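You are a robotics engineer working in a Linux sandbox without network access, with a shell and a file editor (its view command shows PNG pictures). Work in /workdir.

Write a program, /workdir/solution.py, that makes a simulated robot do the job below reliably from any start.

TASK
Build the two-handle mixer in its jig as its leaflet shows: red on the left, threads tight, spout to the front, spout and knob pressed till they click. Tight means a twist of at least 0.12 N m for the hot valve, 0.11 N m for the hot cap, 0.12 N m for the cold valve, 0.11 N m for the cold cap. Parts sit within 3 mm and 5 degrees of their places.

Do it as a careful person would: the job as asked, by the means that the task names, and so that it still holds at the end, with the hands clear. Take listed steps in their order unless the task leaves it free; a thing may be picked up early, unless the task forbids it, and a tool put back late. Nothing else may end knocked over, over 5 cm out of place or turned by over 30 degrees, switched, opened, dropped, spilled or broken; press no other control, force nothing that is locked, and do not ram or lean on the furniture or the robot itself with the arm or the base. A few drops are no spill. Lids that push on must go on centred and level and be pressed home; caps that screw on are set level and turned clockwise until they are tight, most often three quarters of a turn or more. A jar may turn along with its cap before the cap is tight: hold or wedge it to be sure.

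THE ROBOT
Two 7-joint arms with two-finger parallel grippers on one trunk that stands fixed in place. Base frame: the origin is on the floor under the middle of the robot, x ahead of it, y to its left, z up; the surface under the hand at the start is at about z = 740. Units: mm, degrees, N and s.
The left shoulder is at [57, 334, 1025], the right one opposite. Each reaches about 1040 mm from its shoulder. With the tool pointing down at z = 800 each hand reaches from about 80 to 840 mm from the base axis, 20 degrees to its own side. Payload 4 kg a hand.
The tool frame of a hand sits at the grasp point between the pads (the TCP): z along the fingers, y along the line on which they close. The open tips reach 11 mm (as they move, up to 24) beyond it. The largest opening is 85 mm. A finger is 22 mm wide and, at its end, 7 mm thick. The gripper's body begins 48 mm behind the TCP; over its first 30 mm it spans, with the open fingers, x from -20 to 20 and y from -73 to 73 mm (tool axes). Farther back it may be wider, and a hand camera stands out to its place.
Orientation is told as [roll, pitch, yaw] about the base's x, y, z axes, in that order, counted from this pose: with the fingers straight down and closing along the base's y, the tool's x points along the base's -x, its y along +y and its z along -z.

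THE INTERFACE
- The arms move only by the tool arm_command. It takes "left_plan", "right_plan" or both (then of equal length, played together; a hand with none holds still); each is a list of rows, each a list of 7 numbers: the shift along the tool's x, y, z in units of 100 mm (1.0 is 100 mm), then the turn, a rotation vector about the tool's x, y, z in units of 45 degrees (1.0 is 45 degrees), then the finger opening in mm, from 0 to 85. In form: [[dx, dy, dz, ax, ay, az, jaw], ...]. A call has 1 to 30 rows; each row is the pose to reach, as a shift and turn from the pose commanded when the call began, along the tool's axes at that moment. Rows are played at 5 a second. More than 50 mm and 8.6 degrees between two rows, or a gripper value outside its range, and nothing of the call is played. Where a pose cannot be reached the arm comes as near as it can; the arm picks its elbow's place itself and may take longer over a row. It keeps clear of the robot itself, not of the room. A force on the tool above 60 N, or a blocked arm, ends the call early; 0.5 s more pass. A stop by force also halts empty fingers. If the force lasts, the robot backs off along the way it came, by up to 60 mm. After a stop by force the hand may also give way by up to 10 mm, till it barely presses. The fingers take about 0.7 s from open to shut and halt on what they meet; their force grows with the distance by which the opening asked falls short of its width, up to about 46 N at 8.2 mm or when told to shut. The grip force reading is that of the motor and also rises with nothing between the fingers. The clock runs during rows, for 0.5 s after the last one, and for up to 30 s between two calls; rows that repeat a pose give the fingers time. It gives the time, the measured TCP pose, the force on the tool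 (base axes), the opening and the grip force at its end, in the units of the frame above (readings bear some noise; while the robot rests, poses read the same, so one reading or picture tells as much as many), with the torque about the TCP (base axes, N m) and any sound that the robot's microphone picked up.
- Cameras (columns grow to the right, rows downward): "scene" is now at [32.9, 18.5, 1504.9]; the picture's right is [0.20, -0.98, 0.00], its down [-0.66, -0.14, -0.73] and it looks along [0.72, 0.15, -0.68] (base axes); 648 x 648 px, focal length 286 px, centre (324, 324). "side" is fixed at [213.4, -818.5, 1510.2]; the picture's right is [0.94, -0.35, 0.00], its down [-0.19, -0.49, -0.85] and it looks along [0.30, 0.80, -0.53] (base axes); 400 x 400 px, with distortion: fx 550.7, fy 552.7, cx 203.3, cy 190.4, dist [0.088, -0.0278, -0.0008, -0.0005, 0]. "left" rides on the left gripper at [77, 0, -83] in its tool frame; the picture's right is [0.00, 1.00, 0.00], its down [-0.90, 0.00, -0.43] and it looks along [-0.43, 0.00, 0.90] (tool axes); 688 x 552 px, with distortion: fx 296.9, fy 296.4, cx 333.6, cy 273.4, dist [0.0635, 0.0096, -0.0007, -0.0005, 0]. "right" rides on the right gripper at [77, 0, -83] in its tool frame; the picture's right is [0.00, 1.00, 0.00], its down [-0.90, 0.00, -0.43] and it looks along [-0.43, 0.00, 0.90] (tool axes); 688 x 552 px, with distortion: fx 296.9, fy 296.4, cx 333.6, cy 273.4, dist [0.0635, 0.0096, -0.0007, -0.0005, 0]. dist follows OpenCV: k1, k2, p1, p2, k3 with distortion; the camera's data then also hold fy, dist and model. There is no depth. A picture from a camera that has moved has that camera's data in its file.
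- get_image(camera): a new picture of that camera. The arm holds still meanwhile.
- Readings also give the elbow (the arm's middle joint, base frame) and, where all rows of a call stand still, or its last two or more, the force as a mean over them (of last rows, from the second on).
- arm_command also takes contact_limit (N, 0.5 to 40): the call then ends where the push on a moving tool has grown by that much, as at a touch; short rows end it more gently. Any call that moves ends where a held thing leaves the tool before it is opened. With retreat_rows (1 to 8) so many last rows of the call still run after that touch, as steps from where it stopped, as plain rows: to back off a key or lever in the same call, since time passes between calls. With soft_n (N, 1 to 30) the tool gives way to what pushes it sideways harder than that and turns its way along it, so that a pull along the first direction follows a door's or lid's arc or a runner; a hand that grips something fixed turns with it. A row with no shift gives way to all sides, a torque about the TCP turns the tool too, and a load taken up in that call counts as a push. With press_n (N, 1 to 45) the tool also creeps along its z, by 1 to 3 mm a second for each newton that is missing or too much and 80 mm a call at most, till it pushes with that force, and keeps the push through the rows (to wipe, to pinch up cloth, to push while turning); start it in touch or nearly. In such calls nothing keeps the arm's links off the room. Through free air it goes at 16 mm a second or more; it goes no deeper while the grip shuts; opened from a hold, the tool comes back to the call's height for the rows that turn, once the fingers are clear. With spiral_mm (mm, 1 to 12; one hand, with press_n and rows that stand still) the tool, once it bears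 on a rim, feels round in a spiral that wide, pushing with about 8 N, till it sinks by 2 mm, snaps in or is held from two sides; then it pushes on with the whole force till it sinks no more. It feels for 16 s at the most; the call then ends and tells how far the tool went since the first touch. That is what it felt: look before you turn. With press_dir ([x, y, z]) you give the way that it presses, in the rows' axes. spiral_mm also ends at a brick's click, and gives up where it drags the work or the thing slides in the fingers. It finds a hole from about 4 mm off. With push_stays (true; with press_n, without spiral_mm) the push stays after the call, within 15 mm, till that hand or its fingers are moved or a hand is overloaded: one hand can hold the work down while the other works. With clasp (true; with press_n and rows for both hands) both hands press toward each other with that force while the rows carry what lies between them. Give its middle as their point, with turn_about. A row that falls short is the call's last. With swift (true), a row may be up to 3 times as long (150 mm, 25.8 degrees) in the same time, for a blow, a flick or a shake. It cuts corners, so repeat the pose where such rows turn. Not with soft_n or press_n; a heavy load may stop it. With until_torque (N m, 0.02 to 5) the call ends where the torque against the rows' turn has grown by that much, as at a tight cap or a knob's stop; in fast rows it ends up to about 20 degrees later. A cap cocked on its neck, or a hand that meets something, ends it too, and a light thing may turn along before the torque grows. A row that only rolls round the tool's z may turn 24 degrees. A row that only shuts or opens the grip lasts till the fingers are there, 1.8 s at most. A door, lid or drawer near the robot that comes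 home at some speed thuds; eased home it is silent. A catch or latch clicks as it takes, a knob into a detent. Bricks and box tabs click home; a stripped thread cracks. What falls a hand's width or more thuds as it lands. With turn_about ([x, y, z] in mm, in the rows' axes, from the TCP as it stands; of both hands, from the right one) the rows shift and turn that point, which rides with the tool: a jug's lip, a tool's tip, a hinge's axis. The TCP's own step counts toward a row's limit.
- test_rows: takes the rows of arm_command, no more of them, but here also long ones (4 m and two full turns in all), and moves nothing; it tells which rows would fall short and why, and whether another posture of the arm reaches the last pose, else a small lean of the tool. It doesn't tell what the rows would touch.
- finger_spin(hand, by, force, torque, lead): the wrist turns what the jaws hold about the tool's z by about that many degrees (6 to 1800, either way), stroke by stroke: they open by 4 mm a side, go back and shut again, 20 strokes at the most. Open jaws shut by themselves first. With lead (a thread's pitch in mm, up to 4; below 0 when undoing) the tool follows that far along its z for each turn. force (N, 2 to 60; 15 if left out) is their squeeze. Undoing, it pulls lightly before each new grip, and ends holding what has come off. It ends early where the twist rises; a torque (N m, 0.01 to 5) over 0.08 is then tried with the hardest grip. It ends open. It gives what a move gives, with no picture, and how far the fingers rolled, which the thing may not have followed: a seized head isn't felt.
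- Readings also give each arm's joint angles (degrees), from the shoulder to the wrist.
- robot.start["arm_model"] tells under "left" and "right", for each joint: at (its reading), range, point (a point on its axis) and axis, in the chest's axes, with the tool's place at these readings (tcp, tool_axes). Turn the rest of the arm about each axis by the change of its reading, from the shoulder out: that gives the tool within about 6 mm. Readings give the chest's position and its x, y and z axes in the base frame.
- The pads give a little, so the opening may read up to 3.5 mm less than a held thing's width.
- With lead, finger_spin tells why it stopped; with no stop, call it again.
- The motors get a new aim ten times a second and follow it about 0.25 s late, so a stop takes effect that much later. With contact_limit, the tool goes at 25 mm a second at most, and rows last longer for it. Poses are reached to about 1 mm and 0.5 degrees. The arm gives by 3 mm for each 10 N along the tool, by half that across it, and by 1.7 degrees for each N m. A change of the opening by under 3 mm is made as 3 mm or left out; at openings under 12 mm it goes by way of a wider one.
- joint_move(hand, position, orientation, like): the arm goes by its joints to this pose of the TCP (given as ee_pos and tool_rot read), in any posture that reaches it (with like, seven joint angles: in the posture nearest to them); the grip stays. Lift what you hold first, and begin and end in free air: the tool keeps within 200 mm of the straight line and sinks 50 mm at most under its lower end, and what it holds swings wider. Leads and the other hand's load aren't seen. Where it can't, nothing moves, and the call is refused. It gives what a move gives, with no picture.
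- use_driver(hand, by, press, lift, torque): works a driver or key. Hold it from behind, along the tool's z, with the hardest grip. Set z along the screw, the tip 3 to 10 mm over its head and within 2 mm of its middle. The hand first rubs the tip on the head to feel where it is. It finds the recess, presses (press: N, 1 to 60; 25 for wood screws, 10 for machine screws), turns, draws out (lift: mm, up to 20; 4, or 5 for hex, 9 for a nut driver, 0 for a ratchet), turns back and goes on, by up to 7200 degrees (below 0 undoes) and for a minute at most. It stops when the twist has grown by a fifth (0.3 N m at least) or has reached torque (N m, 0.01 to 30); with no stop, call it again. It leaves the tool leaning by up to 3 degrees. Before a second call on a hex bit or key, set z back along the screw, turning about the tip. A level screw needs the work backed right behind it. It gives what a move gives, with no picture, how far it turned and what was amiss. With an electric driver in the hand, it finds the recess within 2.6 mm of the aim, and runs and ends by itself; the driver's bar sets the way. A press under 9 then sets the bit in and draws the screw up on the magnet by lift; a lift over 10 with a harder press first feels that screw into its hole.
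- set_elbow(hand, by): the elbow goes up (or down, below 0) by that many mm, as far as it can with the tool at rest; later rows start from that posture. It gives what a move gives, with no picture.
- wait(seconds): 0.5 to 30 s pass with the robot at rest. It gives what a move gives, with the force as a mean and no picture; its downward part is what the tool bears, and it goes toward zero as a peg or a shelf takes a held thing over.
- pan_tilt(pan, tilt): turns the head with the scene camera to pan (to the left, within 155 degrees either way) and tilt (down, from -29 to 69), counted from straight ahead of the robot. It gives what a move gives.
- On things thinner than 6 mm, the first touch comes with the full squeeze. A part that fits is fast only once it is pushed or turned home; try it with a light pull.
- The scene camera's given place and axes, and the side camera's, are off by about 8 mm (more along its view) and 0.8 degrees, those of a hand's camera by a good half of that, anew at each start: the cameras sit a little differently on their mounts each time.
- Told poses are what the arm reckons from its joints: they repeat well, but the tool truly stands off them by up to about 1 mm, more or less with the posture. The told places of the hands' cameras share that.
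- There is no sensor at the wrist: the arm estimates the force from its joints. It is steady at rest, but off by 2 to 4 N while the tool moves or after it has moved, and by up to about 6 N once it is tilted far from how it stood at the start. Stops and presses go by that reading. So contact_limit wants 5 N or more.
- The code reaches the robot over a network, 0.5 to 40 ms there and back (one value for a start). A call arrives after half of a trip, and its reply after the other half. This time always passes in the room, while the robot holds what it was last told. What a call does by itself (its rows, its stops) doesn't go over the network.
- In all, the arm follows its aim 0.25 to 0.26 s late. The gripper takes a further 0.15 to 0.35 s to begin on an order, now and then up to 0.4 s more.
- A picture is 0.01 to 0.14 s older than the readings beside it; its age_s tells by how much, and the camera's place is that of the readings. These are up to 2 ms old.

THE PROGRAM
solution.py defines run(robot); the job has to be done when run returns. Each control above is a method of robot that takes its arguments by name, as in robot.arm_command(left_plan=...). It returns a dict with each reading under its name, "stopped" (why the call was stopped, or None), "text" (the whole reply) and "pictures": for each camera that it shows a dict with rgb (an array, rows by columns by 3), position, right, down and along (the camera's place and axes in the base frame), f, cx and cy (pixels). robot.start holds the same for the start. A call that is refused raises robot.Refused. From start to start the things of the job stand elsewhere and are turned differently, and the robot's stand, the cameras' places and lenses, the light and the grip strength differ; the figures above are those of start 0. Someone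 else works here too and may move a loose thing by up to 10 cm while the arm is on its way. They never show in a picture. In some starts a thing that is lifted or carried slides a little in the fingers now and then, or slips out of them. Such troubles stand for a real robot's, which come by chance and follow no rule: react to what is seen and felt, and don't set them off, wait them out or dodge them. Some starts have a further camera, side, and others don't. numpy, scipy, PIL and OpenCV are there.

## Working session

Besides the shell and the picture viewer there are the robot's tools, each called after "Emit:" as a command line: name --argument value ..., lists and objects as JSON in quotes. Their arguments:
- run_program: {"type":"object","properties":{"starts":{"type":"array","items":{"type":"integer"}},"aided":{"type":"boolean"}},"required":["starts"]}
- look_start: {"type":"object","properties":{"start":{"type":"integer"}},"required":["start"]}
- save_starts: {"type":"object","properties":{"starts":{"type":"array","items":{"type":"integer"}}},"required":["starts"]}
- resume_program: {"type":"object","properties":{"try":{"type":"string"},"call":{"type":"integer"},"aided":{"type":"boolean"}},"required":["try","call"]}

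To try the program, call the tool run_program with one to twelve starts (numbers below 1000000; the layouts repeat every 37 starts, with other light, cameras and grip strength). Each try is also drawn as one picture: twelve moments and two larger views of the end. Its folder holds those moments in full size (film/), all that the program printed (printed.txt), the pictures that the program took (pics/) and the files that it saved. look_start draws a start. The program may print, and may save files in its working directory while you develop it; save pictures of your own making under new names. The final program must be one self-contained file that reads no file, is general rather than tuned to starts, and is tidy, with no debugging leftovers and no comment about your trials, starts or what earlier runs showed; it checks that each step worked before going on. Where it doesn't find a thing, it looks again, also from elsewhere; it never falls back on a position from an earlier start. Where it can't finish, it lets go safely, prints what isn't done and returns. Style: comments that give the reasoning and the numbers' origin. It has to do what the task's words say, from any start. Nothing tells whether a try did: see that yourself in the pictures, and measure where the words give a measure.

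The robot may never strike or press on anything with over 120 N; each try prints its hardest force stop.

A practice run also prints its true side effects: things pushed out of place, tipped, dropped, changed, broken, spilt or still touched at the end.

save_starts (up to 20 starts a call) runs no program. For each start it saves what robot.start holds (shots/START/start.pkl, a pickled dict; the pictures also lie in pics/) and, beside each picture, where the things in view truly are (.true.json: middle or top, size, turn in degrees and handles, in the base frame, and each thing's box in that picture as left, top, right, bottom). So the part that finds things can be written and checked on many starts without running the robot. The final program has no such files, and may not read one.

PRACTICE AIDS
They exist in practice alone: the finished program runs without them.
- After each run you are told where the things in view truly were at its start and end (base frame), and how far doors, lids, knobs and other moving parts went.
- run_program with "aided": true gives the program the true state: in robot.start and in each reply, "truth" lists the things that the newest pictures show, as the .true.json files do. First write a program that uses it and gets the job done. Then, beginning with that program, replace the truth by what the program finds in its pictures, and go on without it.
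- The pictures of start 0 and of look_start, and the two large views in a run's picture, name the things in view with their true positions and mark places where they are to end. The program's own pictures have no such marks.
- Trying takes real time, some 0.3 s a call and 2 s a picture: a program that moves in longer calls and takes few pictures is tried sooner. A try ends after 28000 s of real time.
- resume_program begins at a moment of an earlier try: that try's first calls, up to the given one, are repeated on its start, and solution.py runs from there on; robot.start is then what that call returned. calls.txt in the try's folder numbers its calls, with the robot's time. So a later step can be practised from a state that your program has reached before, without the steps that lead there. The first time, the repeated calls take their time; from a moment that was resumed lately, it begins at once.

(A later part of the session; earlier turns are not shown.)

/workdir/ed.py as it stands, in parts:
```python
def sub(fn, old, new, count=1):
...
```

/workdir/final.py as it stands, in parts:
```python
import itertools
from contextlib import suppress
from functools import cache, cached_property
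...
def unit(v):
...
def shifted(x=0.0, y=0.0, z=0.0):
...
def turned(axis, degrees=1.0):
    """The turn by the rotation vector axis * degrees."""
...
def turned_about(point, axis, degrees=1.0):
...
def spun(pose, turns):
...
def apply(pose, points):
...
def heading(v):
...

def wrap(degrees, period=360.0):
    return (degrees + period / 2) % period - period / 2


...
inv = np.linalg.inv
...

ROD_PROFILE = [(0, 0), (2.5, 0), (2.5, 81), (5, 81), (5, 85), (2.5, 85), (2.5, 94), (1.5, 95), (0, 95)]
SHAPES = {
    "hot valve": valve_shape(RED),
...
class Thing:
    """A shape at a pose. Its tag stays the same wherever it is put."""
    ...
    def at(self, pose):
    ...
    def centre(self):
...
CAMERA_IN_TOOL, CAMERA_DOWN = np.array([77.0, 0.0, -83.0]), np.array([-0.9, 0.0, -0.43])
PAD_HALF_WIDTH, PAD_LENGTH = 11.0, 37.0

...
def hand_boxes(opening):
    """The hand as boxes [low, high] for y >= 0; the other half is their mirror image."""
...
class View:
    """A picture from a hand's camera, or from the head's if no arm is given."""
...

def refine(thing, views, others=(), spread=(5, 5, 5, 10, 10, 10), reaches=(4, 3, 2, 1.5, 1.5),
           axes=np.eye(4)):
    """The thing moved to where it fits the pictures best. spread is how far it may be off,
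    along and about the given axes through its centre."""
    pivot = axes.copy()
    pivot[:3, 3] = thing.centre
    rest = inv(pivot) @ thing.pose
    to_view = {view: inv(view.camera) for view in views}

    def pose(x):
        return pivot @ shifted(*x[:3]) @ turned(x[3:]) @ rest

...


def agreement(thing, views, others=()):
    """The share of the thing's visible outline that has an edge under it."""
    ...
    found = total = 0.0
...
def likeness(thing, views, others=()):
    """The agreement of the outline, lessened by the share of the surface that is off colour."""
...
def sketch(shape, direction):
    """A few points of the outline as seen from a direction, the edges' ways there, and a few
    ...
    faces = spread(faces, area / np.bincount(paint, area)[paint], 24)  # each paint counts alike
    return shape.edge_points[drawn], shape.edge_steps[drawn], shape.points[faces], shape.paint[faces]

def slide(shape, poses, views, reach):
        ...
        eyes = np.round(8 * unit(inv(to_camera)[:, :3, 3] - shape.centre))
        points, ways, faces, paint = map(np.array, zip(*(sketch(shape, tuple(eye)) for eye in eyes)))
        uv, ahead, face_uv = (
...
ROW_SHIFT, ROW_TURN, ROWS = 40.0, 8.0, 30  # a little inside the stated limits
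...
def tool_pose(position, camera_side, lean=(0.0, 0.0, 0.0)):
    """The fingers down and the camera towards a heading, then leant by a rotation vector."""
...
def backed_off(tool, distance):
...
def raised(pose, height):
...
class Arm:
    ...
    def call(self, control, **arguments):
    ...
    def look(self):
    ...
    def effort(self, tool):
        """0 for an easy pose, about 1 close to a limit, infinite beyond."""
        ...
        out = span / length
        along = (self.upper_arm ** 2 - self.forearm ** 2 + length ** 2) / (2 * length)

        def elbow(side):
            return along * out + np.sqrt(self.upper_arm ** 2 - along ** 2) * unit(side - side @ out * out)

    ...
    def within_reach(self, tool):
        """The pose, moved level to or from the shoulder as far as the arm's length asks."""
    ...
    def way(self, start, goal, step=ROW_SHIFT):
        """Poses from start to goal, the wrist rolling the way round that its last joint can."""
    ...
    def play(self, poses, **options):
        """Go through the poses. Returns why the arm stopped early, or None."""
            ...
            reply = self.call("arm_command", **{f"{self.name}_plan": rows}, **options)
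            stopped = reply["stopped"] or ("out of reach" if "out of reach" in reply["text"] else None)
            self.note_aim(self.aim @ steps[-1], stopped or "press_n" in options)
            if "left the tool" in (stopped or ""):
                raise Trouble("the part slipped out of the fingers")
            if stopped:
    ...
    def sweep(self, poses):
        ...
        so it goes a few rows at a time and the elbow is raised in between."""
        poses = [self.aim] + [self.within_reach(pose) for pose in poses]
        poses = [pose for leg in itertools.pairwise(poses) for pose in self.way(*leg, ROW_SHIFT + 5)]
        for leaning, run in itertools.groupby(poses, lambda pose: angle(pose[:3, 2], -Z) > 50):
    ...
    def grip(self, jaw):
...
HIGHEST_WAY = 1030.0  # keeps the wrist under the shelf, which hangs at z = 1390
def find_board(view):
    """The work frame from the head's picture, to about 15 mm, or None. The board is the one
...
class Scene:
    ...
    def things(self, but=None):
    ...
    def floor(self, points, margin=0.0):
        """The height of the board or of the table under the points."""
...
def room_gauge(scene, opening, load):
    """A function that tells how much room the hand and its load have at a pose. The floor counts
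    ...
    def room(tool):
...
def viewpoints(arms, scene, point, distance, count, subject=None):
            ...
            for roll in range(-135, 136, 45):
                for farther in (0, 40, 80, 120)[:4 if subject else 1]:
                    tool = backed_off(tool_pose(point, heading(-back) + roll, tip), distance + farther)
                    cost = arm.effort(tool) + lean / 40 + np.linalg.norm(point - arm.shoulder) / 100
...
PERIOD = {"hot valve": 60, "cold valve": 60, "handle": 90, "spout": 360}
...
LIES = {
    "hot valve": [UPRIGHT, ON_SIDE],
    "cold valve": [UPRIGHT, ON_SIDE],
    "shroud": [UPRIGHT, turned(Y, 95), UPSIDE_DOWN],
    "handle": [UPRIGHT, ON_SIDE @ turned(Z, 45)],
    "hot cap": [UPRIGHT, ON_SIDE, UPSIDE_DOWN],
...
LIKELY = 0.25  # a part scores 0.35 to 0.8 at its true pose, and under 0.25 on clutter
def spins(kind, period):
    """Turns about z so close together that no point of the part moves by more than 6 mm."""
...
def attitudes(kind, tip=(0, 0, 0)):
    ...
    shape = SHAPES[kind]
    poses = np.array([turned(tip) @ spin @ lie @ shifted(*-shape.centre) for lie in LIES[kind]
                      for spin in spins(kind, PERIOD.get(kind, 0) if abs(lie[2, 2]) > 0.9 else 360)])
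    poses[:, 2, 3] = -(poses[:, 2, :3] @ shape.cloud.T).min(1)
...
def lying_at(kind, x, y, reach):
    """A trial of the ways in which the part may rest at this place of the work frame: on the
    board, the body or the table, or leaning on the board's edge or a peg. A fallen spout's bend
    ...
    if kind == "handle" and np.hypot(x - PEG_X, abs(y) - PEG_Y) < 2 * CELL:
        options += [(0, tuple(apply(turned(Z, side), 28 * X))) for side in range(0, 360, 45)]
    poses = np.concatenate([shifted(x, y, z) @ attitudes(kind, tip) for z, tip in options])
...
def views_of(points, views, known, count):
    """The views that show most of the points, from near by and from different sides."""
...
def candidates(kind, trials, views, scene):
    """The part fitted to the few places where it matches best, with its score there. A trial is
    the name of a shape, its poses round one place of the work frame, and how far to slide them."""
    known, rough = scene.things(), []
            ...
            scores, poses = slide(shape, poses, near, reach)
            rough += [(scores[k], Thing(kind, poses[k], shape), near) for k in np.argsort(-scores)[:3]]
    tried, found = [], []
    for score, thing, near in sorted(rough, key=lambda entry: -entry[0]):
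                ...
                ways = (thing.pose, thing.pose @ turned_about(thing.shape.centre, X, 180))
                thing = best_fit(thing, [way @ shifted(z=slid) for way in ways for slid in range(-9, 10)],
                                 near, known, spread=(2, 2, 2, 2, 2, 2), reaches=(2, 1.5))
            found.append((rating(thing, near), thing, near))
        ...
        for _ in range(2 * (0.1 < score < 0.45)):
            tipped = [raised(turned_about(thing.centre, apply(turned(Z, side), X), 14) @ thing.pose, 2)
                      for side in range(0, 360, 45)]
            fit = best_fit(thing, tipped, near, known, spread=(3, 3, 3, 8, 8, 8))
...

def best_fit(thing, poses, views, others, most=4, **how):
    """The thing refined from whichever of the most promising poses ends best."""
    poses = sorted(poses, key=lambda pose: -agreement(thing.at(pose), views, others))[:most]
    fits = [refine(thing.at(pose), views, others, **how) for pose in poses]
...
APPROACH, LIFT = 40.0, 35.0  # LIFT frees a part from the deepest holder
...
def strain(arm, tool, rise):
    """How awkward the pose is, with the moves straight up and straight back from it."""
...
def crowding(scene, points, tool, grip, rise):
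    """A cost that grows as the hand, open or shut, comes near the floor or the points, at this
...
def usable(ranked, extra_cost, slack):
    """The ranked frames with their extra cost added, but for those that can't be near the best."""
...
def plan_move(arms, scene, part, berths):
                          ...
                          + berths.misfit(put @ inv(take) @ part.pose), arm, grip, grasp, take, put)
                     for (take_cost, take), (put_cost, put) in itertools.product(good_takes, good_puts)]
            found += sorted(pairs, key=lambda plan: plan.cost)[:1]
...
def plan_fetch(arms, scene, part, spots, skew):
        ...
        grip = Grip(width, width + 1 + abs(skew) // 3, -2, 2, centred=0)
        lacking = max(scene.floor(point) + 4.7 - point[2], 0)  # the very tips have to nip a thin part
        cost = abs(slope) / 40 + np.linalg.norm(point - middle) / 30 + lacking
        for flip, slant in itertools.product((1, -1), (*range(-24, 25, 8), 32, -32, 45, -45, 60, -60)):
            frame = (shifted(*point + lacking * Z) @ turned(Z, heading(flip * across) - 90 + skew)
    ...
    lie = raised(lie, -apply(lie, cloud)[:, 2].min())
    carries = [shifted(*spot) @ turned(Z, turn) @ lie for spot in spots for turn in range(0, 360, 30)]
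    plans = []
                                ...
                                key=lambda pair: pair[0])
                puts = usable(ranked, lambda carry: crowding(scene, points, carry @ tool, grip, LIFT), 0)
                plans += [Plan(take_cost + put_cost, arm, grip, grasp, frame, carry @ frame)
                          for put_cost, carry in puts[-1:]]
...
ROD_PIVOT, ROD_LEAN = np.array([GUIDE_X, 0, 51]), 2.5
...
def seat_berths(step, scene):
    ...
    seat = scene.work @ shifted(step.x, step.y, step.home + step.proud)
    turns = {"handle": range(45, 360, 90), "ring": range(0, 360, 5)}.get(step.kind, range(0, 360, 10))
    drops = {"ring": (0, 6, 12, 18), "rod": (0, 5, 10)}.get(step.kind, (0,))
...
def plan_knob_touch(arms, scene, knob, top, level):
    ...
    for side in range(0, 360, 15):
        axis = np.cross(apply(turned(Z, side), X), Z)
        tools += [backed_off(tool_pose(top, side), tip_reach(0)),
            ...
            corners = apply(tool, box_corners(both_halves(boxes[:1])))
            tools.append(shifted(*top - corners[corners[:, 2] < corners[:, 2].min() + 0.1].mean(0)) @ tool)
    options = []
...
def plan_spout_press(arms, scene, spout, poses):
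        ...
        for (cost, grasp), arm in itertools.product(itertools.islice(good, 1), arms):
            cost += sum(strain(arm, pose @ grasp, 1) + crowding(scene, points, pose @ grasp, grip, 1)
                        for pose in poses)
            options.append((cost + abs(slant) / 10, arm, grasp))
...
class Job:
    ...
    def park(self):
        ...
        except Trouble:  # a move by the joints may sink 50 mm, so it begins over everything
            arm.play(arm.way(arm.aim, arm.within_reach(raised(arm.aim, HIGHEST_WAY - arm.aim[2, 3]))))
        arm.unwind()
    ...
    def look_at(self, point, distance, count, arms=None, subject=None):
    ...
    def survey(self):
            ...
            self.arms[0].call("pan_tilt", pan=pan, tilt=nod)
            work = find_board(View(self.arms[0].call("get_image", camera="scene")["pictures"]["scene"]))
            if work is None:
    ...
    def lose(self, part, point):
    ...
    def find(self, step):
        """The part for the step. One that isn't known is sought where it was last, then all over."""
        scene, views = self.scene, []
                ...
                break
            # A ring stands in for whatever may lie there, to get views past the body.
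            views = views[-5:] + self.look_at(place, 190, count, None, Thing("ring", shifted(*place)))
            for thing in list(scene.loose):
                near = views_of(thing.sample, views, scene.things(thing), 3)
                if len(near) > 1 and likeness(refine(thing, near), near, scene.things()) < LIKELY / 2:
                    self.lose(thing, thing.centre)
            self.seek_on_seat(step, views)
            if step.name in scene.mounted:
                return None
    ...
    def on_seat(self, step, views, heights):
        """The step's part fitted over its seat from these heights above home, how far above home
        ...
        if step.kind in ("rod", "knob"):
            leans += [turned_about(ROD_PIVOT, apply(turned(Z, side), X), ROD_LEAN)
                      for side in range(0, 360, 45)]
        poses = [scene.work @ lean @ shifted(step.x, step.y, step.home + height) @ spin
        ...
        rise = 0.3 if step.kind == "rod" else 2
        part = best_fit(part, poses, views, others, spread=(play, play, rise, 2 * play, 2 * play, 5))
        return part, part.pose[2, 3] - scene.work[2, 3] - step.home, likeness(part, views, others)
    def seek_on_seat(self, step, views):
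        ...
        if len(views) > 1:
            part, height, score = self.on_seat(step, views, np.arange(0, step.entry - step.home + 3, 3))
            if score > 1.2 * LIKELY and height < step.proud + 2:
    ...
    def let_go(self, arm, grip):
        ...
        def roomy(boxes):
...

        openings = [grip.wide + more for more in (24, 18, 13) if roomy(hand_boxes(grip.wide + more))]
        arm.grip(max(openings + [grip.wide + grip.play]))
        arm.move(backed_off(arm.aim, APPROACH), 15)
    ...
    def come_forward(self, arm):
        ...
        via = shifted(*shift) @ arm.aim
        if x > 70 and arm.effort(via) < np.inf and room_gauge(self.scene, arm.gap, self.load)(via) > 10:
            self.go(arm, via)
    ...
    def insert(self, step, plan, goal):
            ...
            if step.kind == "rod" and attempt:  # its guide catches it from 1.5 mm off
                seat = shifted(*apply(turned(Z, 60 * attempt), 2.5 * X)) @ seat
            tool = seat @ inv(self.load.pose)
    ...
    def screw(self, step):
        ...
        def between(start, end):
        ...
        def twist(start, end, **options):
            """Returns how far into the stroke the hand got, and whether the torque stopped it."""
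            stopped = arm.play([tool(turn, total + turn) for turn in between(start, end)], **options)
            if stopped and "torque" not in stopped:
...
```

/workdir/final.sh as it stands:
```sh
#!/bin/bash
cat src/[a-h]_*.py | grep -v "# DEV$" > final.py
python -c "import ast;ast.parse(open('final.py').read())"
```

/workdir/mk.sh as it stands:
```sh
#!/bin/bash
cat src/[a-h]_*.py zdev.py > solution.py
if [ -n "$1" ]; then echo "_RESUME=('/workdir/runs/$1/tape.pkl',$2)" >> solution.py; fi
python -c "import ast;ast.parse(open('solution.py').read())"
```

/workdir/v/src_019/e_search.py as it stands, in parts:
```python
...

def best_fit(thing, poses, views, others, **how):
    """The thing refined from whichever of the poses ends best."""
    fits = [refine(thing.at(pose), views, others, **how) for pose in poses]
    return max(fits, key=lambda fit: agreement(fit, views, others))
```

```bash
cd /workdir; rm -rf v/src_037; cp -r src v/src_037; cat > /tmp/p.py <<'EOF'
from ed import *
A,B,C,D,E,F,G,H=['src/'+n+'.py' for n in 'a_base b_vision c_arm d_scene e_search f_plan g_steps h_job'.split()]
sub(A,'''import itertools
from contextlib''','''"""Builds the two-handle mixer in its jig, in the order of its leaflet.

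1. The head's camera finds the board. Each hand's camera is then calibrated on the jig, and the
   parts are found by laying their shapes over its pictures.
2. For each step, the arm and grasp are chosen that bring the part to its seat with the most room.
   The part is lowered by touch, let go, and looked at.
3. Valves and caps are turned till their threads stop them; knob and spout are pressed till the
   click is heard.
4. A step that goes wrong, as when a part is moved or slips, is tried again from a new look.
"""
import itertools
from contextlib''')
sub(A,'''ROD_PROFILE = [(0, 0), (2.5, 0), (2.5, 81), (5, 81), (5, 85), (2.5, 85), (2.5, 94), (1.5, 95), (0, 95)]''',
'''ROD_PROFILE = [(0, 0), (2.5, 0), (2.5, 81), (5, 81), (5, 85), (2.5, 85), (2.5, 94), (1.5, 95),
               (0, 95)]''')
sub(A,'PAD_HALF_WIDTH, PAD_LENGTH = 11.0, 37.0','PAD_HALF_WIDTH = 11.0')
between(B,'def refine(thing','    to_view = {view','''def refine(thing, views, others=(), spread=(5, 5, 5, 10, 10, 10), reaches=(4, 3, 2, 1.5, 1.5)):
    """The thing moved to where it fits the pictures best. spread is how far it may be off,
    along and about the base's axes through its centre."""
    pivot = shifted(*thing.centre)
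    rest = inv(pivot) @ thing.pose
''')
sub(B,'''    return shape.edge_points[drawn], shape.edge_steps[drawn], shape.points[faces], shape.paint[faces]''',
'''    return (shape.edge_points[drawn], shape.edge_steps[drawn],
            shape.points[faces], shape.paint[faces])''')
sub(B,'''        points, ways, faces, paint = map(np.array, zip(*(sketch(shape, tuple(eye)) for eye in eyes)))''',
'''        sketches = [sketch(shape, tuple(eye)) for eye in eyes]
        points, ways, faces, paint = map(np.array, zip(*sketches))''')
sub(B,'''def agreement(thing''','''def best_fit(thing, poses, views, others, **how):
    """The thing refined from whichever of the four most promising poses ends best."""
    poses = sorted(poses, key=lambda pose: -agreement(thing.at(pose), views, others))[:4]
    fits = [refine(thing.at(pose), views, others, **how) for pose in poses]
    return max(fits, key=lambda fit: agreement(fit, views, others))


def agreement(thing''')
s=open(E).read(); s=s[:s.index('\n\ndef best_fit(')]; 
s=s.replace('A trial of the ways','A guess of the ways').replace('A trial is\n','A guess is\n').replace('trials','guesses')
open(E,'w').write(s)
sub(C,'''        along = (self.upper_arm ** 2 - self.forearm ** 2 + length ** 2) / (2 * length)
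''','''        along = (self.upper_arm ** 2 - self.forearm ** 2 + length ** 2) / (2 * length)
        aside = np.sqrt(self.upper_arm ** 2 - along ** 2)
''')
sub(C,'along * out + np.sqrt(self.upper_arm ** 2 - along ** 2) * unit(side - side @ out * out)','along * out + aside * unit(side - side @ out * out)')
sub(C,'''            stopped = reply["stopped"] or ("out of reach" if "out of reach" in reply["text"] else None)
''','''            stopped = reply["stopped"]
            if not stopped and "out of reach" in reply["text"]:
                stopped = "out of reach"
''')
sub(C,'''        poses = [self.aim] + [self.within_reach(pose) for pose in poses]
        poses = [pose for leg in itertools.pairwise(poses) for pose in self.way(*leg, ROW_SHIFT + 5)]''',
'''        legs = itertools.pairwise([self.aim] + [self.within_reach(pose) for pose in poses])
        poses = [pose for leg in legs for pose in self.way(*leg, ROW_SHIFT + 5)]''')
sub(D,'''                for farther in (0, 40, 80, 120)[:4 if subject else 1]:
                    tool = backed_off(tool_pose(point, heading(-back) + roll, tip), distance + farther)''',
'''                aimed = tool_pose(point, heading(-back) + roll, tip)
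                for farther in (0, 40, 80, 120) if subject else (0,):
                    tool = backed_off(aimed, distance + farther)''')
sub(E,'''    poses = np.array([turned(tip) @ spin @ lie @ shifted(*-shape.centre) for lie in LIES[kind]
                      for spin in spins(kind, PERIOD.get(kind, 0) if abs(lie[2, 2]) > 0.9 else 360)])''',
'''    periods = [PERIOD.get(kind, 0) if abs(lie[2, 2]) > 0.9 else 360 for lie in LIES[kind]]
    poses = np.array([turned(tip) @ spin @ lie @ shifted(*-shape.centre)
                      for lie, period in zip(LIES[kind], periods) for spin in spins(kind, period)])''')
sub(E,'''            rough += [(scores[k], Thing(kind, poses[k], shape), near) for k in np.argsort(-scores)[:3]]''',
'''            rough += [(scores[k], Thing(kind, poses[k], shape), near)
                      for k in np.argsort(-scores)[:3]]''')
sub(E,'''                thing = best_fit(thing, [way @ shifted(z=slid) for way in ways for slid in range(-9, 10)],
                                 near, known, spread=(2, 2, 2, 2, 2, 2), reaches=(2, 1.5))''',
'''                slid = [way @ shifted(z=along) for way in ways for along in range(-9, 10)]
                thing = best_fit(thing, slid, near, known, spread=(2,) * 6, reaches=(2, 1.5))''')
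sub(E,'''            tipped = [raised(turned_about(thing.centre, apply(turned(Z, side), X), 14) @ thing.pose, 2)
                      for side in range(0, 360, 45)]''',
'''            tipped = [raised(turned_about(thing.centre, towards(side), 14) @ thing.pose, 2)
                      for side in range(0, 360, 45)]''')
sub(A,'''def wrap(degrees''','''def towards(degrees):
    """The level direction with this heading."""
    return apply(turned(Z, degrees), X)


def wrap(degrees''')
sub(E,'tuple(apply(turned(Z, side), 28 * X))','tuple(28 * towards(side))')
sub(G,'np.cross(apply(turned(Z, side), X), Z)','np.cross(towards(side), Z)')
sub(H,'''turned_about(ROD_PIVOT, apply(turned(Z, side), X), ROD_LEAN)
                      for side in range(0, 360, 45)]''','''turned_about(ROD_PIVOT, towards(side), ROD_LEAN)
                      for side in range(0, 360, 45)]''')
sub(H,'shifted(*apply(turned(Z, 60 * attempt), 2.5 * X))','shifted(*2.5 * towards(60 * attempt))')
sub(F,'''                     for (take_cost, take), (put_cost, put) in itertools.product(good_takes, good_puts)]''',
'''                     for take_cost, take in good_takes for put_cost, put in good_puts]''')
sub(F,'''        lacking = max(scene.floor(point) + 4.7 - point[2], 0)  # the very tips have to nip a thin part''',
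'''        lacking = max(scene.floor(point) + 4.7 - point[2], 0)  # the very tips nip a thin part''')
sub(F,'''        for flip, slant in itertools.product((1, -1), (*range(-24, 25, 8), 32, -32, 45, -45, 60, -60)):''',
'''        for flip, slant in itertools.product((1, -1), (*range(-32, 33, 8), 45, -45, 60, -60)):''')
sub(F,'''    carries = [shifted(*spot) @ turned(Z, turn) @ lie for spot in spots for turn in range(0, 360, 30)]''',
'''    carries = [frame @ lie for spot in spots for frame in spun(shifted(*spot), range(0, 360, 30))]''')
sub(F,'''                puts = usable(ranked, lambda carry: crowding(scene, points, carry @ tool, grip, LIFT), 0)''',
'''                puts = usable(
                    ranked, lambda carry: crowding(scene, points, carry @ tool, grip, LIFT), 0)''')
sub(G,'''    turns = {"handle": range(45, 360, 90), "ring": range(0, 360, 5)}.get(step.kind, range(0, 360, 10))''',
'''    first, stride = {"handle": (45, 90), "ring": (0, 5)}.get(step.kind, (0, 10))
    turns = range(first, 360, stride)''')
sub(G,'''            tools.append(shifted(*top - corners[corners[:, 2] < corners[:, 2].min() + 0.1].mean(0)) @ tool)''',
'''            lowest = corners[corners[:, 2] < corners[:, 2].min() + 0.1].mean(0)
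            tools.append(shifted(*top - lowest) @ tool)''')
sub(G,'''            cost += sum(strain(arm, pose @ grasp, 1) + crowding(scene, points, pose @ grasp, grip, 1)
                        for pose in poses)''','''            cost += sum(strain(arm, tool, 1) + crowding(scene, points, tool, grip, 1)
                        for tool in np.array(poses) @ grasp)''')
sub(H,'''            arm.play(arm.way(arm.aim, arm.within_reach(raised(arm.aim, HIGHEST_WAY - arm.aim[2, 3]))))''',
'''            high = raised(arm.aim, HIGHEST_WAY - arm.aim[2, 3])
            arm.play(arm.way(arm.aim, arm.within_reach(high)))''')
sub(H,'''            work = find_board(View(self.arms[0].call("get_image", camera="scene")["pictures"]["scene"]))''',
'''            picture = self.arms[0].call("get_image", camera="scene")["pictures"]["scene"]
            work = find_board(View(picture))''')
sub(H,'''"""The part for the step. One that isn't known is sought where it was last, then all over."""''','''"""The part for the step. An unknown one is sought where it was last, then all over."""''')
sub(H,'''            # A ring stands in for whatever may lie there, to get views past the body.
            views = views[-5:] + self.look_at(place, 190, count, None, Thing("ring", shifted(*place)))
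            for thing in list(scene.loose):
                near = views_of(thing.sample, views, scene.things(thing), 3)
                if len(near) > 1 and likeness(refine(thing, near), near, scene.things()) < LIKELY / 2:
                    self.lose(thing, thing.centre)''','''            # A ring stands in for whatever may lie there, to get views past the body.
            stand_in = Thing("ring", shifted(*place))
            views = views[-5:] + self.look_at(place, 190, count, None, stand_in)
            for thing in list(scene.loose):
                near = views_of(thing.sample, views, scene.things(thing), 3)
                if (len(near) > 1
                        and likeness(refine(thing, near), near, scene.things()) < LIKELY / 2):
                    self.lose(thing, thing.centre)''')
sub(H,'''        part = best_fit(part, poses, views, others, spread=(play, play, rise, 2 * play, 2 * play, 5))''',
'''        spread = play, play, rise, 2 * play, 2 * play, 5
        part = best_fit(part, poses, views, others, spread=spread)''')
sub(H,'''            part, height, score = self.on_seat(step, views, np.arange(0, step.entry - step.home + 3, 3))''',
'''            heights = np.arange(0, step.entry - step.home + 3, 3)
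            part, height, score = self.on_seat(step, views, heights)''')
sub(H,'''        openings = [grip.wide + more for more in (24, 18, 13) if roomy(hand_boxes(grip.wide + more))]
        arm.grip(max(openings + [grip.wide + grip.play]))''',
'''        plays = [play for play in (24, 18, 13) if roomy(hand_boxes(grip.wide + play))]
        arm.grip(grip.wide + max(plays + [grip.play]))''')
sub(H,'''        if x > 70 and arm.effort(via) < np.inf and room_gauge(self.scene, arm.gap, self.load)(via) > 10:''',
'''        if (x > 70 and arm.effort(via) < np.inf
                and room_gauge(self.scene, arm.gap, self.load)(via) > 10):''')
sub(H,'''            stopped = arm.play([tool(turn, total + turn) for turn in between(start, end)], **options)''',
'''            poses = [tool(turn, total + turn) for turn in between(start, end)]
            stopped = arm.play(poses, **options)''')
EOF
python /tmp/p.py; ./final.sh; python unused.py; awk 'length>100' final.py; tail -n 3 src/e_search.py; ./mk.sh; cat dry.py | head -70
```

```text
        return scene.loose[-1]
    scene.mirages.append(part)
    return None
"""Dry run of the job's logic with an ideal robot and no vision."""
exec(open('dev.py').read())
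from scipy.spatial.transform import Rotation as Rot
import traceback
T0=tape('020_start0')[0][2] if not glob.glob('v/start0.pkl') else pickle.load(open('v/start0.pkl','rb'))
T0=dict(T0,pictures={}); pickle.dump(T0,open('v/start0.pkl','wb'))
class Fake:
    class Refused(Exception): pass
    def __init__(s):
        s.start=dict(T0); r=dict(T0); s.pose={n:Arm(None,r,n).pose for n in('left','right')}; s.width=0; s.rows=0; s.tq=0; s.calls=0
    def arm_command(s,left_plan=None,right_plan=None,**o):
        h='left' if left_plan else 'right'; rows=np.array(left_plan or right_plan); s.rows+=len(rows); s.calls+=1
        assert len(rows)<=30
        P=[np.eye(4)]+[shifted(*r[:3]*100)@turned(r[3:6]*45) for r in rows]
        for a,b in zip(P,P[1:]):
            assert np.linalg.norm(a[:3,3]-b[:3,3])<50 and np.linalg.norm(rotation_vector(inv(a)@b))<8.6,'row too long'
        p=s.pose[h]=s.pose[h]@P[-1]
        if 'until_torque' in o: s.tq+=abs(sum(rotation_vector(inv(a)@b)[2] for a,b in zip(P,P[1:])))
        gap=max(rows[-1,6],s.width)+2*('until_torque' in o and s.tq>1080)
        if rows[-1,6]>s.width: s.width=0
        return {f'{h}_ee_pos':p[:3,3],f'{h}_tool_rot':Rot.from_matrix((p@FINGERS_DOWN)[:3,:3]).as_euler('xyz',degrees=True),f'{h}_finger_gap':gap,
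                f'{h}_elbow':[0,0,1440],f'{h}_joint angles':[0]*6+[-(1 if h=='left' else -1)*s.job.arms[h=='right'].roll(p)],'stopped':None,'text':'heard: snap' if 'press_n' in o else ''}
_NOMINAL=False
Arm.look=lambda s:None
track=lambda *a:None
refine=lambda t,*a,**k:t
agreement=lambda *a:1
relocate=lambda part,scene,views:part
Job.sight_load=lambda s,arm,view:s.load
def on_seat(s,step,views,heights):
    p=s.seated(step)
    if step.kind=='knob' and s.tips.get(len(s.done),0)<2 and 'knob' in s.fast:
        s.tips[len(s.done)]=2; p=p.at(s.scene.work@turned_about(ROD_PIVOT,unit(np.r_[np.random.randn(2),0]),2.5)@shifted(step.x,step.y,step.home))
    return p,0,1
Job.on_seat=on_seat; Job.sight_rod=lambda s,arm: apply(s.seated(ROD).pose,95*Z)
_g=Job.grasp
def grasp(s,arm,grip,name,jaw=0): arm.robot.width=grip.narrow; _g(arm,grip,name,jaw)
Job.grasp=grasp
_s=Job.screw
def screw(s,step): s.arms[0].robot.tq=0; _s(s,step)
Job.screw=screw
_sd=Job.set_down
def set_down(s,arm,tool,grip):
    part=s.load; _sd(s,arm,tool,grip); s.scene.loose.append(part.at(tool@part.pose))
Job.set_down=set_down
_p=print
def dry(work,loose,verbose=False):
    global print
    R=Fake(); job=R.job=Job(R); job.tips={}; job.scene=Scene(work); job.scene.loose=list(loose); out=[]
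    def print(*a):
        l=' '.join(map(str,a))
        if verbose or ': ' in l or 'False' in l or l.startswith('hold') or 'valve True' in l or 'knob True' in l: out.append(l)
    t0=time.time()
    try:
        for a in job.arms: a.move(a.parking); a.rest_posture=np.zeros(7)
        for st in STEPS: job.install(st)
        job.inspect(); job.park()
    except Exception as e: out.append(traceback.format_exc()[-700:] if not isinstance(e,Trouble) else str(e))
    print=_p
    return f'{len(job.done)} done, {R.calls} calls {R.rows} rows {time.time()-t0:.0f}s | '+' | '.join(out)
def layout(s):
    tr=alltruth([(0,0,{'truth':json.load(open(f))['things']}) for f in glob.glob(f'shots/{s}/pics/*.true.json')])
    board=[t for f in glob.glob(f'shots/{s}/pics/*.true.json') for t in json.load(open(f))['things'] if t['name']=='tap body'][0]
    work=shifted(board['centre'][0]-7,board['centre'][1],750); scene=Scene(work); loose=[]
    for t in tr:
        k=NAMES[t['name']]; sh=SHAPES[k]
        if k=='spout': p=work@shifted(*SPOUT_STAND)@turned(Z,90)@turned(Y,3)
        else:
            p=shifted(*t['centre'])@turned(Z,t['yaw'])@turned(Y,t['tilt'])@shifted(*-sh.centre)
            if t['tilt']>4 and k!='rod':
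```

```bash
cd /workdir; ls; wc -l src/*.py zdev.py; cat dry.py; cat zdev.py; cat mk.sh final.sh
```

```text
bench.py
crop.py
dev.py
dry.py
e1.py
e2.py
ed.py
ex1.py
ex2.py
ex3.py
ex4.py
ex5.py
ex6.py
final.py
final.sh
lg.sh
lib0.py
meas.py
mk.sh
p1.py
p2.py
p3.py
pics
q.sh
replay.py
rp2.py
runs
sh.sh
shots
solution.py
src
stage.py
start0
t1.py
t10.py
t11.py
t12.py
t13.py
t14.py
t15.py
t16.py
t17.py
t18.py
t19.py
t2.py
t20.py
t21.py
t22.py
t23.py
t24.py
t25.py
t26.py
t27.py
t28.py
t29.py
t2g.py
t3.py
t30.py
t31.py
t32.py
t33.py
t34.py
t35.py
t36.py
t37.py
t38.py
t39.py
t4.py
t40.py
t41.py
t42.py
t43.py
t44.py
t45.py
t46.py
t47.py
t48.py
t49.py
t5.py
t50.py
t51.py
t52.py
t53.py
t54.py
t55.py
t56.py
t57.py
t58.py
t59.py
t6.py
t60.py
t61.py
t62.py
t63.py
t64.py
t65.py
t66.py
t67.py
t68.py
t69.py
t7.py
t70.py
t8.py
t9.py
tools_truth.py
tp.py
unused.py
v
zdev.py
   358 src/a_base.py
   334 src/b_vision.py
   273 src/c_arm.py
   241 src/d_scene.py
   238 src/e_search.py
   255 src/f_plan.py
   162 src/g_steps.py
   641 src/h_job.py
    76 zdev.py
  2578 total
"""Dry run of the job's logic with an ideal robot and no vision."""
exec(open('dev.py').read())
from scipy.spatial.transform import Rotation as Rot
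import traceback
T0=tape('020_start0')[0][2] if not glob.glob('v/start0.pkl') else pickle.load(open('v/start0.pkl','rb'))
T0=dict(T0,pictures={}); pickle.dump(T0,open('v/start0.pkl','wb'))
class Fake:
    class Refused(Exception): pass
    def __init__(s):
        s.start=dict(T0); r=dict(T0); s.pose={n:Arm(None,r,n).pose for n in('left','right')}; s.width=0; s.rows=0; s.tq=0; s.calls=0
    def arm_command(s,left_plan=None,right_plan=None,**o):
        h='left' if left_plan else 'right'; rows=np.array(left_plan or right_plan); s.rows+=len(rows); s.calls+=1
        assert len(rows)<=30
        P=[np.eye(4)]+[shifted(*r[:3]*100)@turned(r[3:6]*45) for r in rows]
        for a,b in zip(P,P[1:]):
            assert np.linalg.norm(a[:3,3]-b[:3,3])<50 and np.linalg.norm(rotation_vector(inv(a)@b))<8.6,'row too long'
        p=s.pose[h]=s.pose[h]@P[-1]
        if 'until_torque' in o: s.tq+=abs(sum(rotation_vector(inv(a)@b)[2] for a,b in zip(P,P[1:])))
        gap=max(rows[-1,6],s.width)+2*('until_torque' in o and s.tq>1080)
        if rows[-1,6]>s.width: s.width=0
        return {f'{h}_ee_pos':p[:3,3],f'{h}_tool_rot':Rot.from_matrix((p@FINGERS_DOWN)[:3,:3]).as_euler('xyz',degrees=True),f'{h}_finger_gap':gap,
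                f'{h}_elbow':[0,0,1440],f'{h}_joint angles':[0]*6+[-(1 if h=='left' else -1)*s.job.arms[h=='right'].roll(p)],'stopped':None,'text':'heard: snap' if 'press_n' in o else ''}
_NOMINAL=False
Arm.look=lambda s:None
track=lambda *a:None
refine=lambda t,*a,**k:t
agreement=lambda *a:1
relocate=lambda part,scene,views:part
Job.sight_load=lambda s,arm,view:s.load
def on_seat(s,step,views,heights):
    p=s.seated(step)
    if step.kind=='knob' and s.tips.get(len(s.done),0)<2 and 'knob' in s.fast:
        s.tips[len(s.done)]=2; p=p.at(s.scene.work@turned_about(ROD_PIVOT,unit(np.r_[np.random.randn(2),0]),2.5)@shifted(step.x,step.y,step.home))
    return p,0,1
Job.on_seat=on_seat; Job.sight_rod=lambda s,arm: apply(s.seated(ROD).pose,95*Z)
_g=Job.grasp
def grasp(s,arm,grip,name,jaw=0): arm.robot.width=grip.narrow; _g(arm,grip,name,jaw)
Job.grasp=grasp
_s=Job.screw
def screw(s,step): s.arms[0].robot.tq=0; _s(s,step)
Job.screw=screw
_sd=Job.set_down
def set_down(s,arm,tool,grip):
    part=s.load; _sd(s,arm,tool,grip); s.scene.loose.append(part.at(tool@part.pose))
Job.set_down=set_down
_p=print
def dry(work,loose,verbose=False):
    global print
    R=Fake(); job=R.job=Job(R); job.tips={}; job.scene=Scene(work); job.scene.loose=list(loose); out=[]
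    def print(*a):
        l=' '.join(map(str,a))
        if verbose or ': ' in l or 'False' in l or l.startswith('hold') or 'valve True' in l or 'knob True' in l: out.append(l)
    t0=time.time()
    try:
        for a in job.arms: a.move(a.parking); a.rest_posture=np.zeros(7)
        for st in STEPS: job.install(st)
        job.inspect(); job.park()
    except Exception as e: out.append(traceback.format_exc()[-700:] if not isinstance(e,Trouble) else str(e))
    print=_p
    return f'{len(job.done)} done, {R.calls} calls {R.rows} rows {time.time()-t0:.0f}s | '+' | '.join(out)
def layout(s):
    tr=alltruth([(0,0,{'truth':json.load(open(f))['things']}) for f in glob.glob(f'shots/{s}/pics/*.true.json')])
    board=[t for f in glob.glob(f'shots/{s}/pics/*.true.json') for t in json.load(open(f))['things'] if t['name']=='tap body'][0]
    work=shifted(board['centre'][0]-7,board['centre'][1],750); scene=Scene(work); loose=[]
    for t in tr:
        k=NAMES[t['name']]; sh=SHAPES[k]
        if k=='spout': p=work@shifted(*SPOUT_STAND)@turned(Z,90)@turned(Y,3)
        else:
            p=shifted(*t['centre'])@turned(Z,t['yaw'])@turned(Y,t['tilt'])@shifted(*-sh.centre)
            if t['tilt']>4 and k!='rod':
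                P=[shifted(*t['centre'])@turned(Z,t['yaw']+a)@turned(Y,t['tilt'])@shifted(*-sh.centre) for a in (range(0,360,15) if t['tilt']<60 else (0,))]
                p=max(P,key=lambda p:(apply(p,sh.cloud)[:,2]-scene.floor(apply(p,sh.cloud))).min())
            c=apply(p,sh.cloud); p=raised(p,max(-(c[:,2]-scene.floor(c)).min(),0))
        loose.append(Thing(k,p))
    want=[st.kind for st in STEPS]
    for t in loose: want.remove(t.kind)
    for i,k in enumerate(want): loose.append(Thing(k,work@shifted(60,-60*i-230,0) if k not in STANDS else work@shifted(*STANDS[k][1])))
    return work,loose
if __name__=='__main__':
    for s in map(int,sys.argv[1].split(',')): _p(s,dry(*layout(s),len(sys.argv)>2),flush=True)


# ---- development harness (not part of the final file) ----
import pickle as _pk, time as _tm, traceback as _tb, resource as _rs
np.set_printoptions(precision=1, suppress=True, linewidth=200, legacy='1.25')
_run, _print = run, print
def _unpack(fn,upto):
    T=[]; f=open(fn,'rb')
    while len(T)<upto: T.append(_pk.load(f))
    return T
def _decoded(r): return dict(r,pictures={c:dict(p,rgb=cv2.imdecode(p['rgb'],1)) for c,p in r['pictures'].items()})
class _Proxy:
    def __init__(s, robot, tape=None):
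        s._r=robot; s.Refused=robot.Refused; s.log=open('log.txt','w'); s.f=open('tape.pkl','wb'); s.n=0; s.old=tape or []
        s.start=_decoded(s.old[0][2]) if s.old else robot.start
        s.record('start',{},s.start); s.t0=_tm.process_time(); s.now=0; s.w0=_tm.time()
    def record(s,name,kw,r):
        pics={c:dict(p,rgb=cv2.imencode('.png',np.ascontiguousarray(p['rgb']),[cv2.IMWRITE_PNG_COMPRESSION,1])[1]) for c,p in (r.get('pictures') or {}).items()}
        _pk.dump((name,kw,dict(r,pictures=pics)),s.f); s.f.flush(); s.n+=1
    def __getattr__(s, name):
        def call(**kw):
            while s.n<len(s.old) and s.old[s.n][0]=='dev': s.record('dev',s.old[s.n][1],_decoded(s.old[s.n][2]))
            n=s.n
            if n<len(s.old):
                if s.old[n][0]!=name: raise SystemExit(f'tape differs at {n}: {name} / {s.old[n][0]}')
                r=_decoded(s.old[n][2])
            else:
                if s.now>_BUDGET: raise SystemExit('budget')
                r=getattr(s._r,name)(**kw)
            s.now=r.get('time_s',s.now)
            s.record(name,kw,r)
            h=kw.get('hand') or kw.get('camera') or ('left' if 'left_plan' in kw else 'right')
            if h in ('left','right') and h+'_ee_pos' in r:
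                notes=[l[:110] for l in r['text'].split('\n') if not l.startswith(('left_','right_','time_s','chest','head pan','stops so')) and 'joints allow' not in l]
                rows=kw.get(h+'_plan',[]); o={k:v for k,v in kw.items() if not k.endswith('_plan') and k not in('hand','camera','press_dir')}
                s.log.write(f"{n} t{r['time_s']} w{_tm.time()-s.w0:.0f} {h[0].upper()} {name[:5]}{len(rows) or ''} {o or ''} {r[h+'_ee_pos']} {r[h+'_tool_rot']} F{r[h+'_ft_force']} T{r[h+'_torque'][2]} g{r[h+'_finger_gap']} q{[round(q) for q in r[h+'_joint angles']]} e{[round(q) for q in r[h+'_elbow']]} {notes or ''}\n".replace(', ',','))
                if _SPY and 'truth' in r and n>=len(s.old) and rows and 885<r[h+'_ee_pos'][2]<900 and rows[-1][6] in (0,34) and 23<r[h+'_finger_gap']<35.5 and not 25<r[h+'_finger_gap']<33.3:
                    p=s._r.get_image(camera=h); s.record('dev',{'camera':h},p)
                    s.log.write(f"## {[(t['name'][:6],t['centre'][1:],t['yaw']) for t in p['truth'] if t['name'] in ('cross handle','hot valve','cold valve','hot cap','cold cap') and abs(t['centre'][1]-r[h+'_ee_pos'][1])<30]}\n")
            else: s.log.write(f'{n} {name} {r["text"][:300]!r}\n')
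            s.log.flush(); return r
        return call
_RESUME=None; _BUDGET=3500; _SPY=False; _DROPS=0; _SEED=3
_rng=np.random.default_rng(0); _dropped=set(); _travel=travel
def travel(arm,scene,goal,load=None):
    if not(load and _DROPS and load.kind+str(len(scene.mounted)) not in _dropped): return _travel(arm,scene,goal,load)
    _dropped.add(load.kind+str(len(scene.mounted)))
    if _rng.random()>_DROPS*{"rod":3.5,"spout":3,"knob":2}.get(load.kind,1): return _travel(arm,scene,goal,load)
    def sweep(poses):
        del arm.sweep
        k=int(_rng.integers(1,len(poses)+1)); arm.sweep(poses[:k]); where=arm.pose[:3,3]
        arm.jaw=min(arm.gap+16,85); arm.sweep((poses[k:]+poses[-1:]*3)[:3]); arm.grip(arm.jaw); arm.call('wait',seconds=1.0); arm.grip(0)
        print('DROP',load.kind,k,len(poses),apply(inv(scene.work),where))
        raise Trouble('the part slipped out of the fingers')
    arm.sweep=sweep
    try: _travel(arm,scene,goal,load)
    finally: arm.__dict__.pop('sweep',None)
def run(robot):
    global print,_rng
    P=_Proxy(robot,_unpack(_RESUME[0],_RESUME[1]+1) if _RESUME else None)
    _rng=np.random.default_rng(int(abs(P.start['left_ee_pos'][0])*10)+_SEED)
    def print(*a,**k):
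        P.log.write('# '+' '.join(map(str,a))+'\n'); P.log.flush(); lines.append(' '.join(map(str,a)))
    lines=[]
    try: _run(P)
    except BaseException: print(_tb.format_exc())
    _print(lines[-1][-300:] if lines else '', f'| cpu {_tm.process_time()-P.t0:.0f}s {_rs.getrusage(0).ru_maxrss//1024}MB')
_ASKEW=0.5; _forced=set(); _cs=Job.check_square
def _check_square(self,step):
    if step.name not in _forced and _ASKEW:
        _forced.add(step.name)
        if _rng.random()<_ASKEW:
            self.scene.loose.append(self.seated(step)); del self.scene.mounted[step.name]
            raise Trouble('askew, forced')
    _cs(self,step)
Job.check_square=_check_square
#!/bin/bash
cat src/[a-h]_*.py zdev.py > solution.py
if [ -n "$1" ]; then echo "_RESUME=('/workdir/runs/$1/tape.pkl',$2)" >> solution.py; fi
python -c "import ast;ast.parse(open('solution.py').read())"
#!/bin/bash
cat src/[a-h]_*.py | grep -v "# DEV$" > final.py
python -c "import ast;ast.parse(open('final.py').read())"
```

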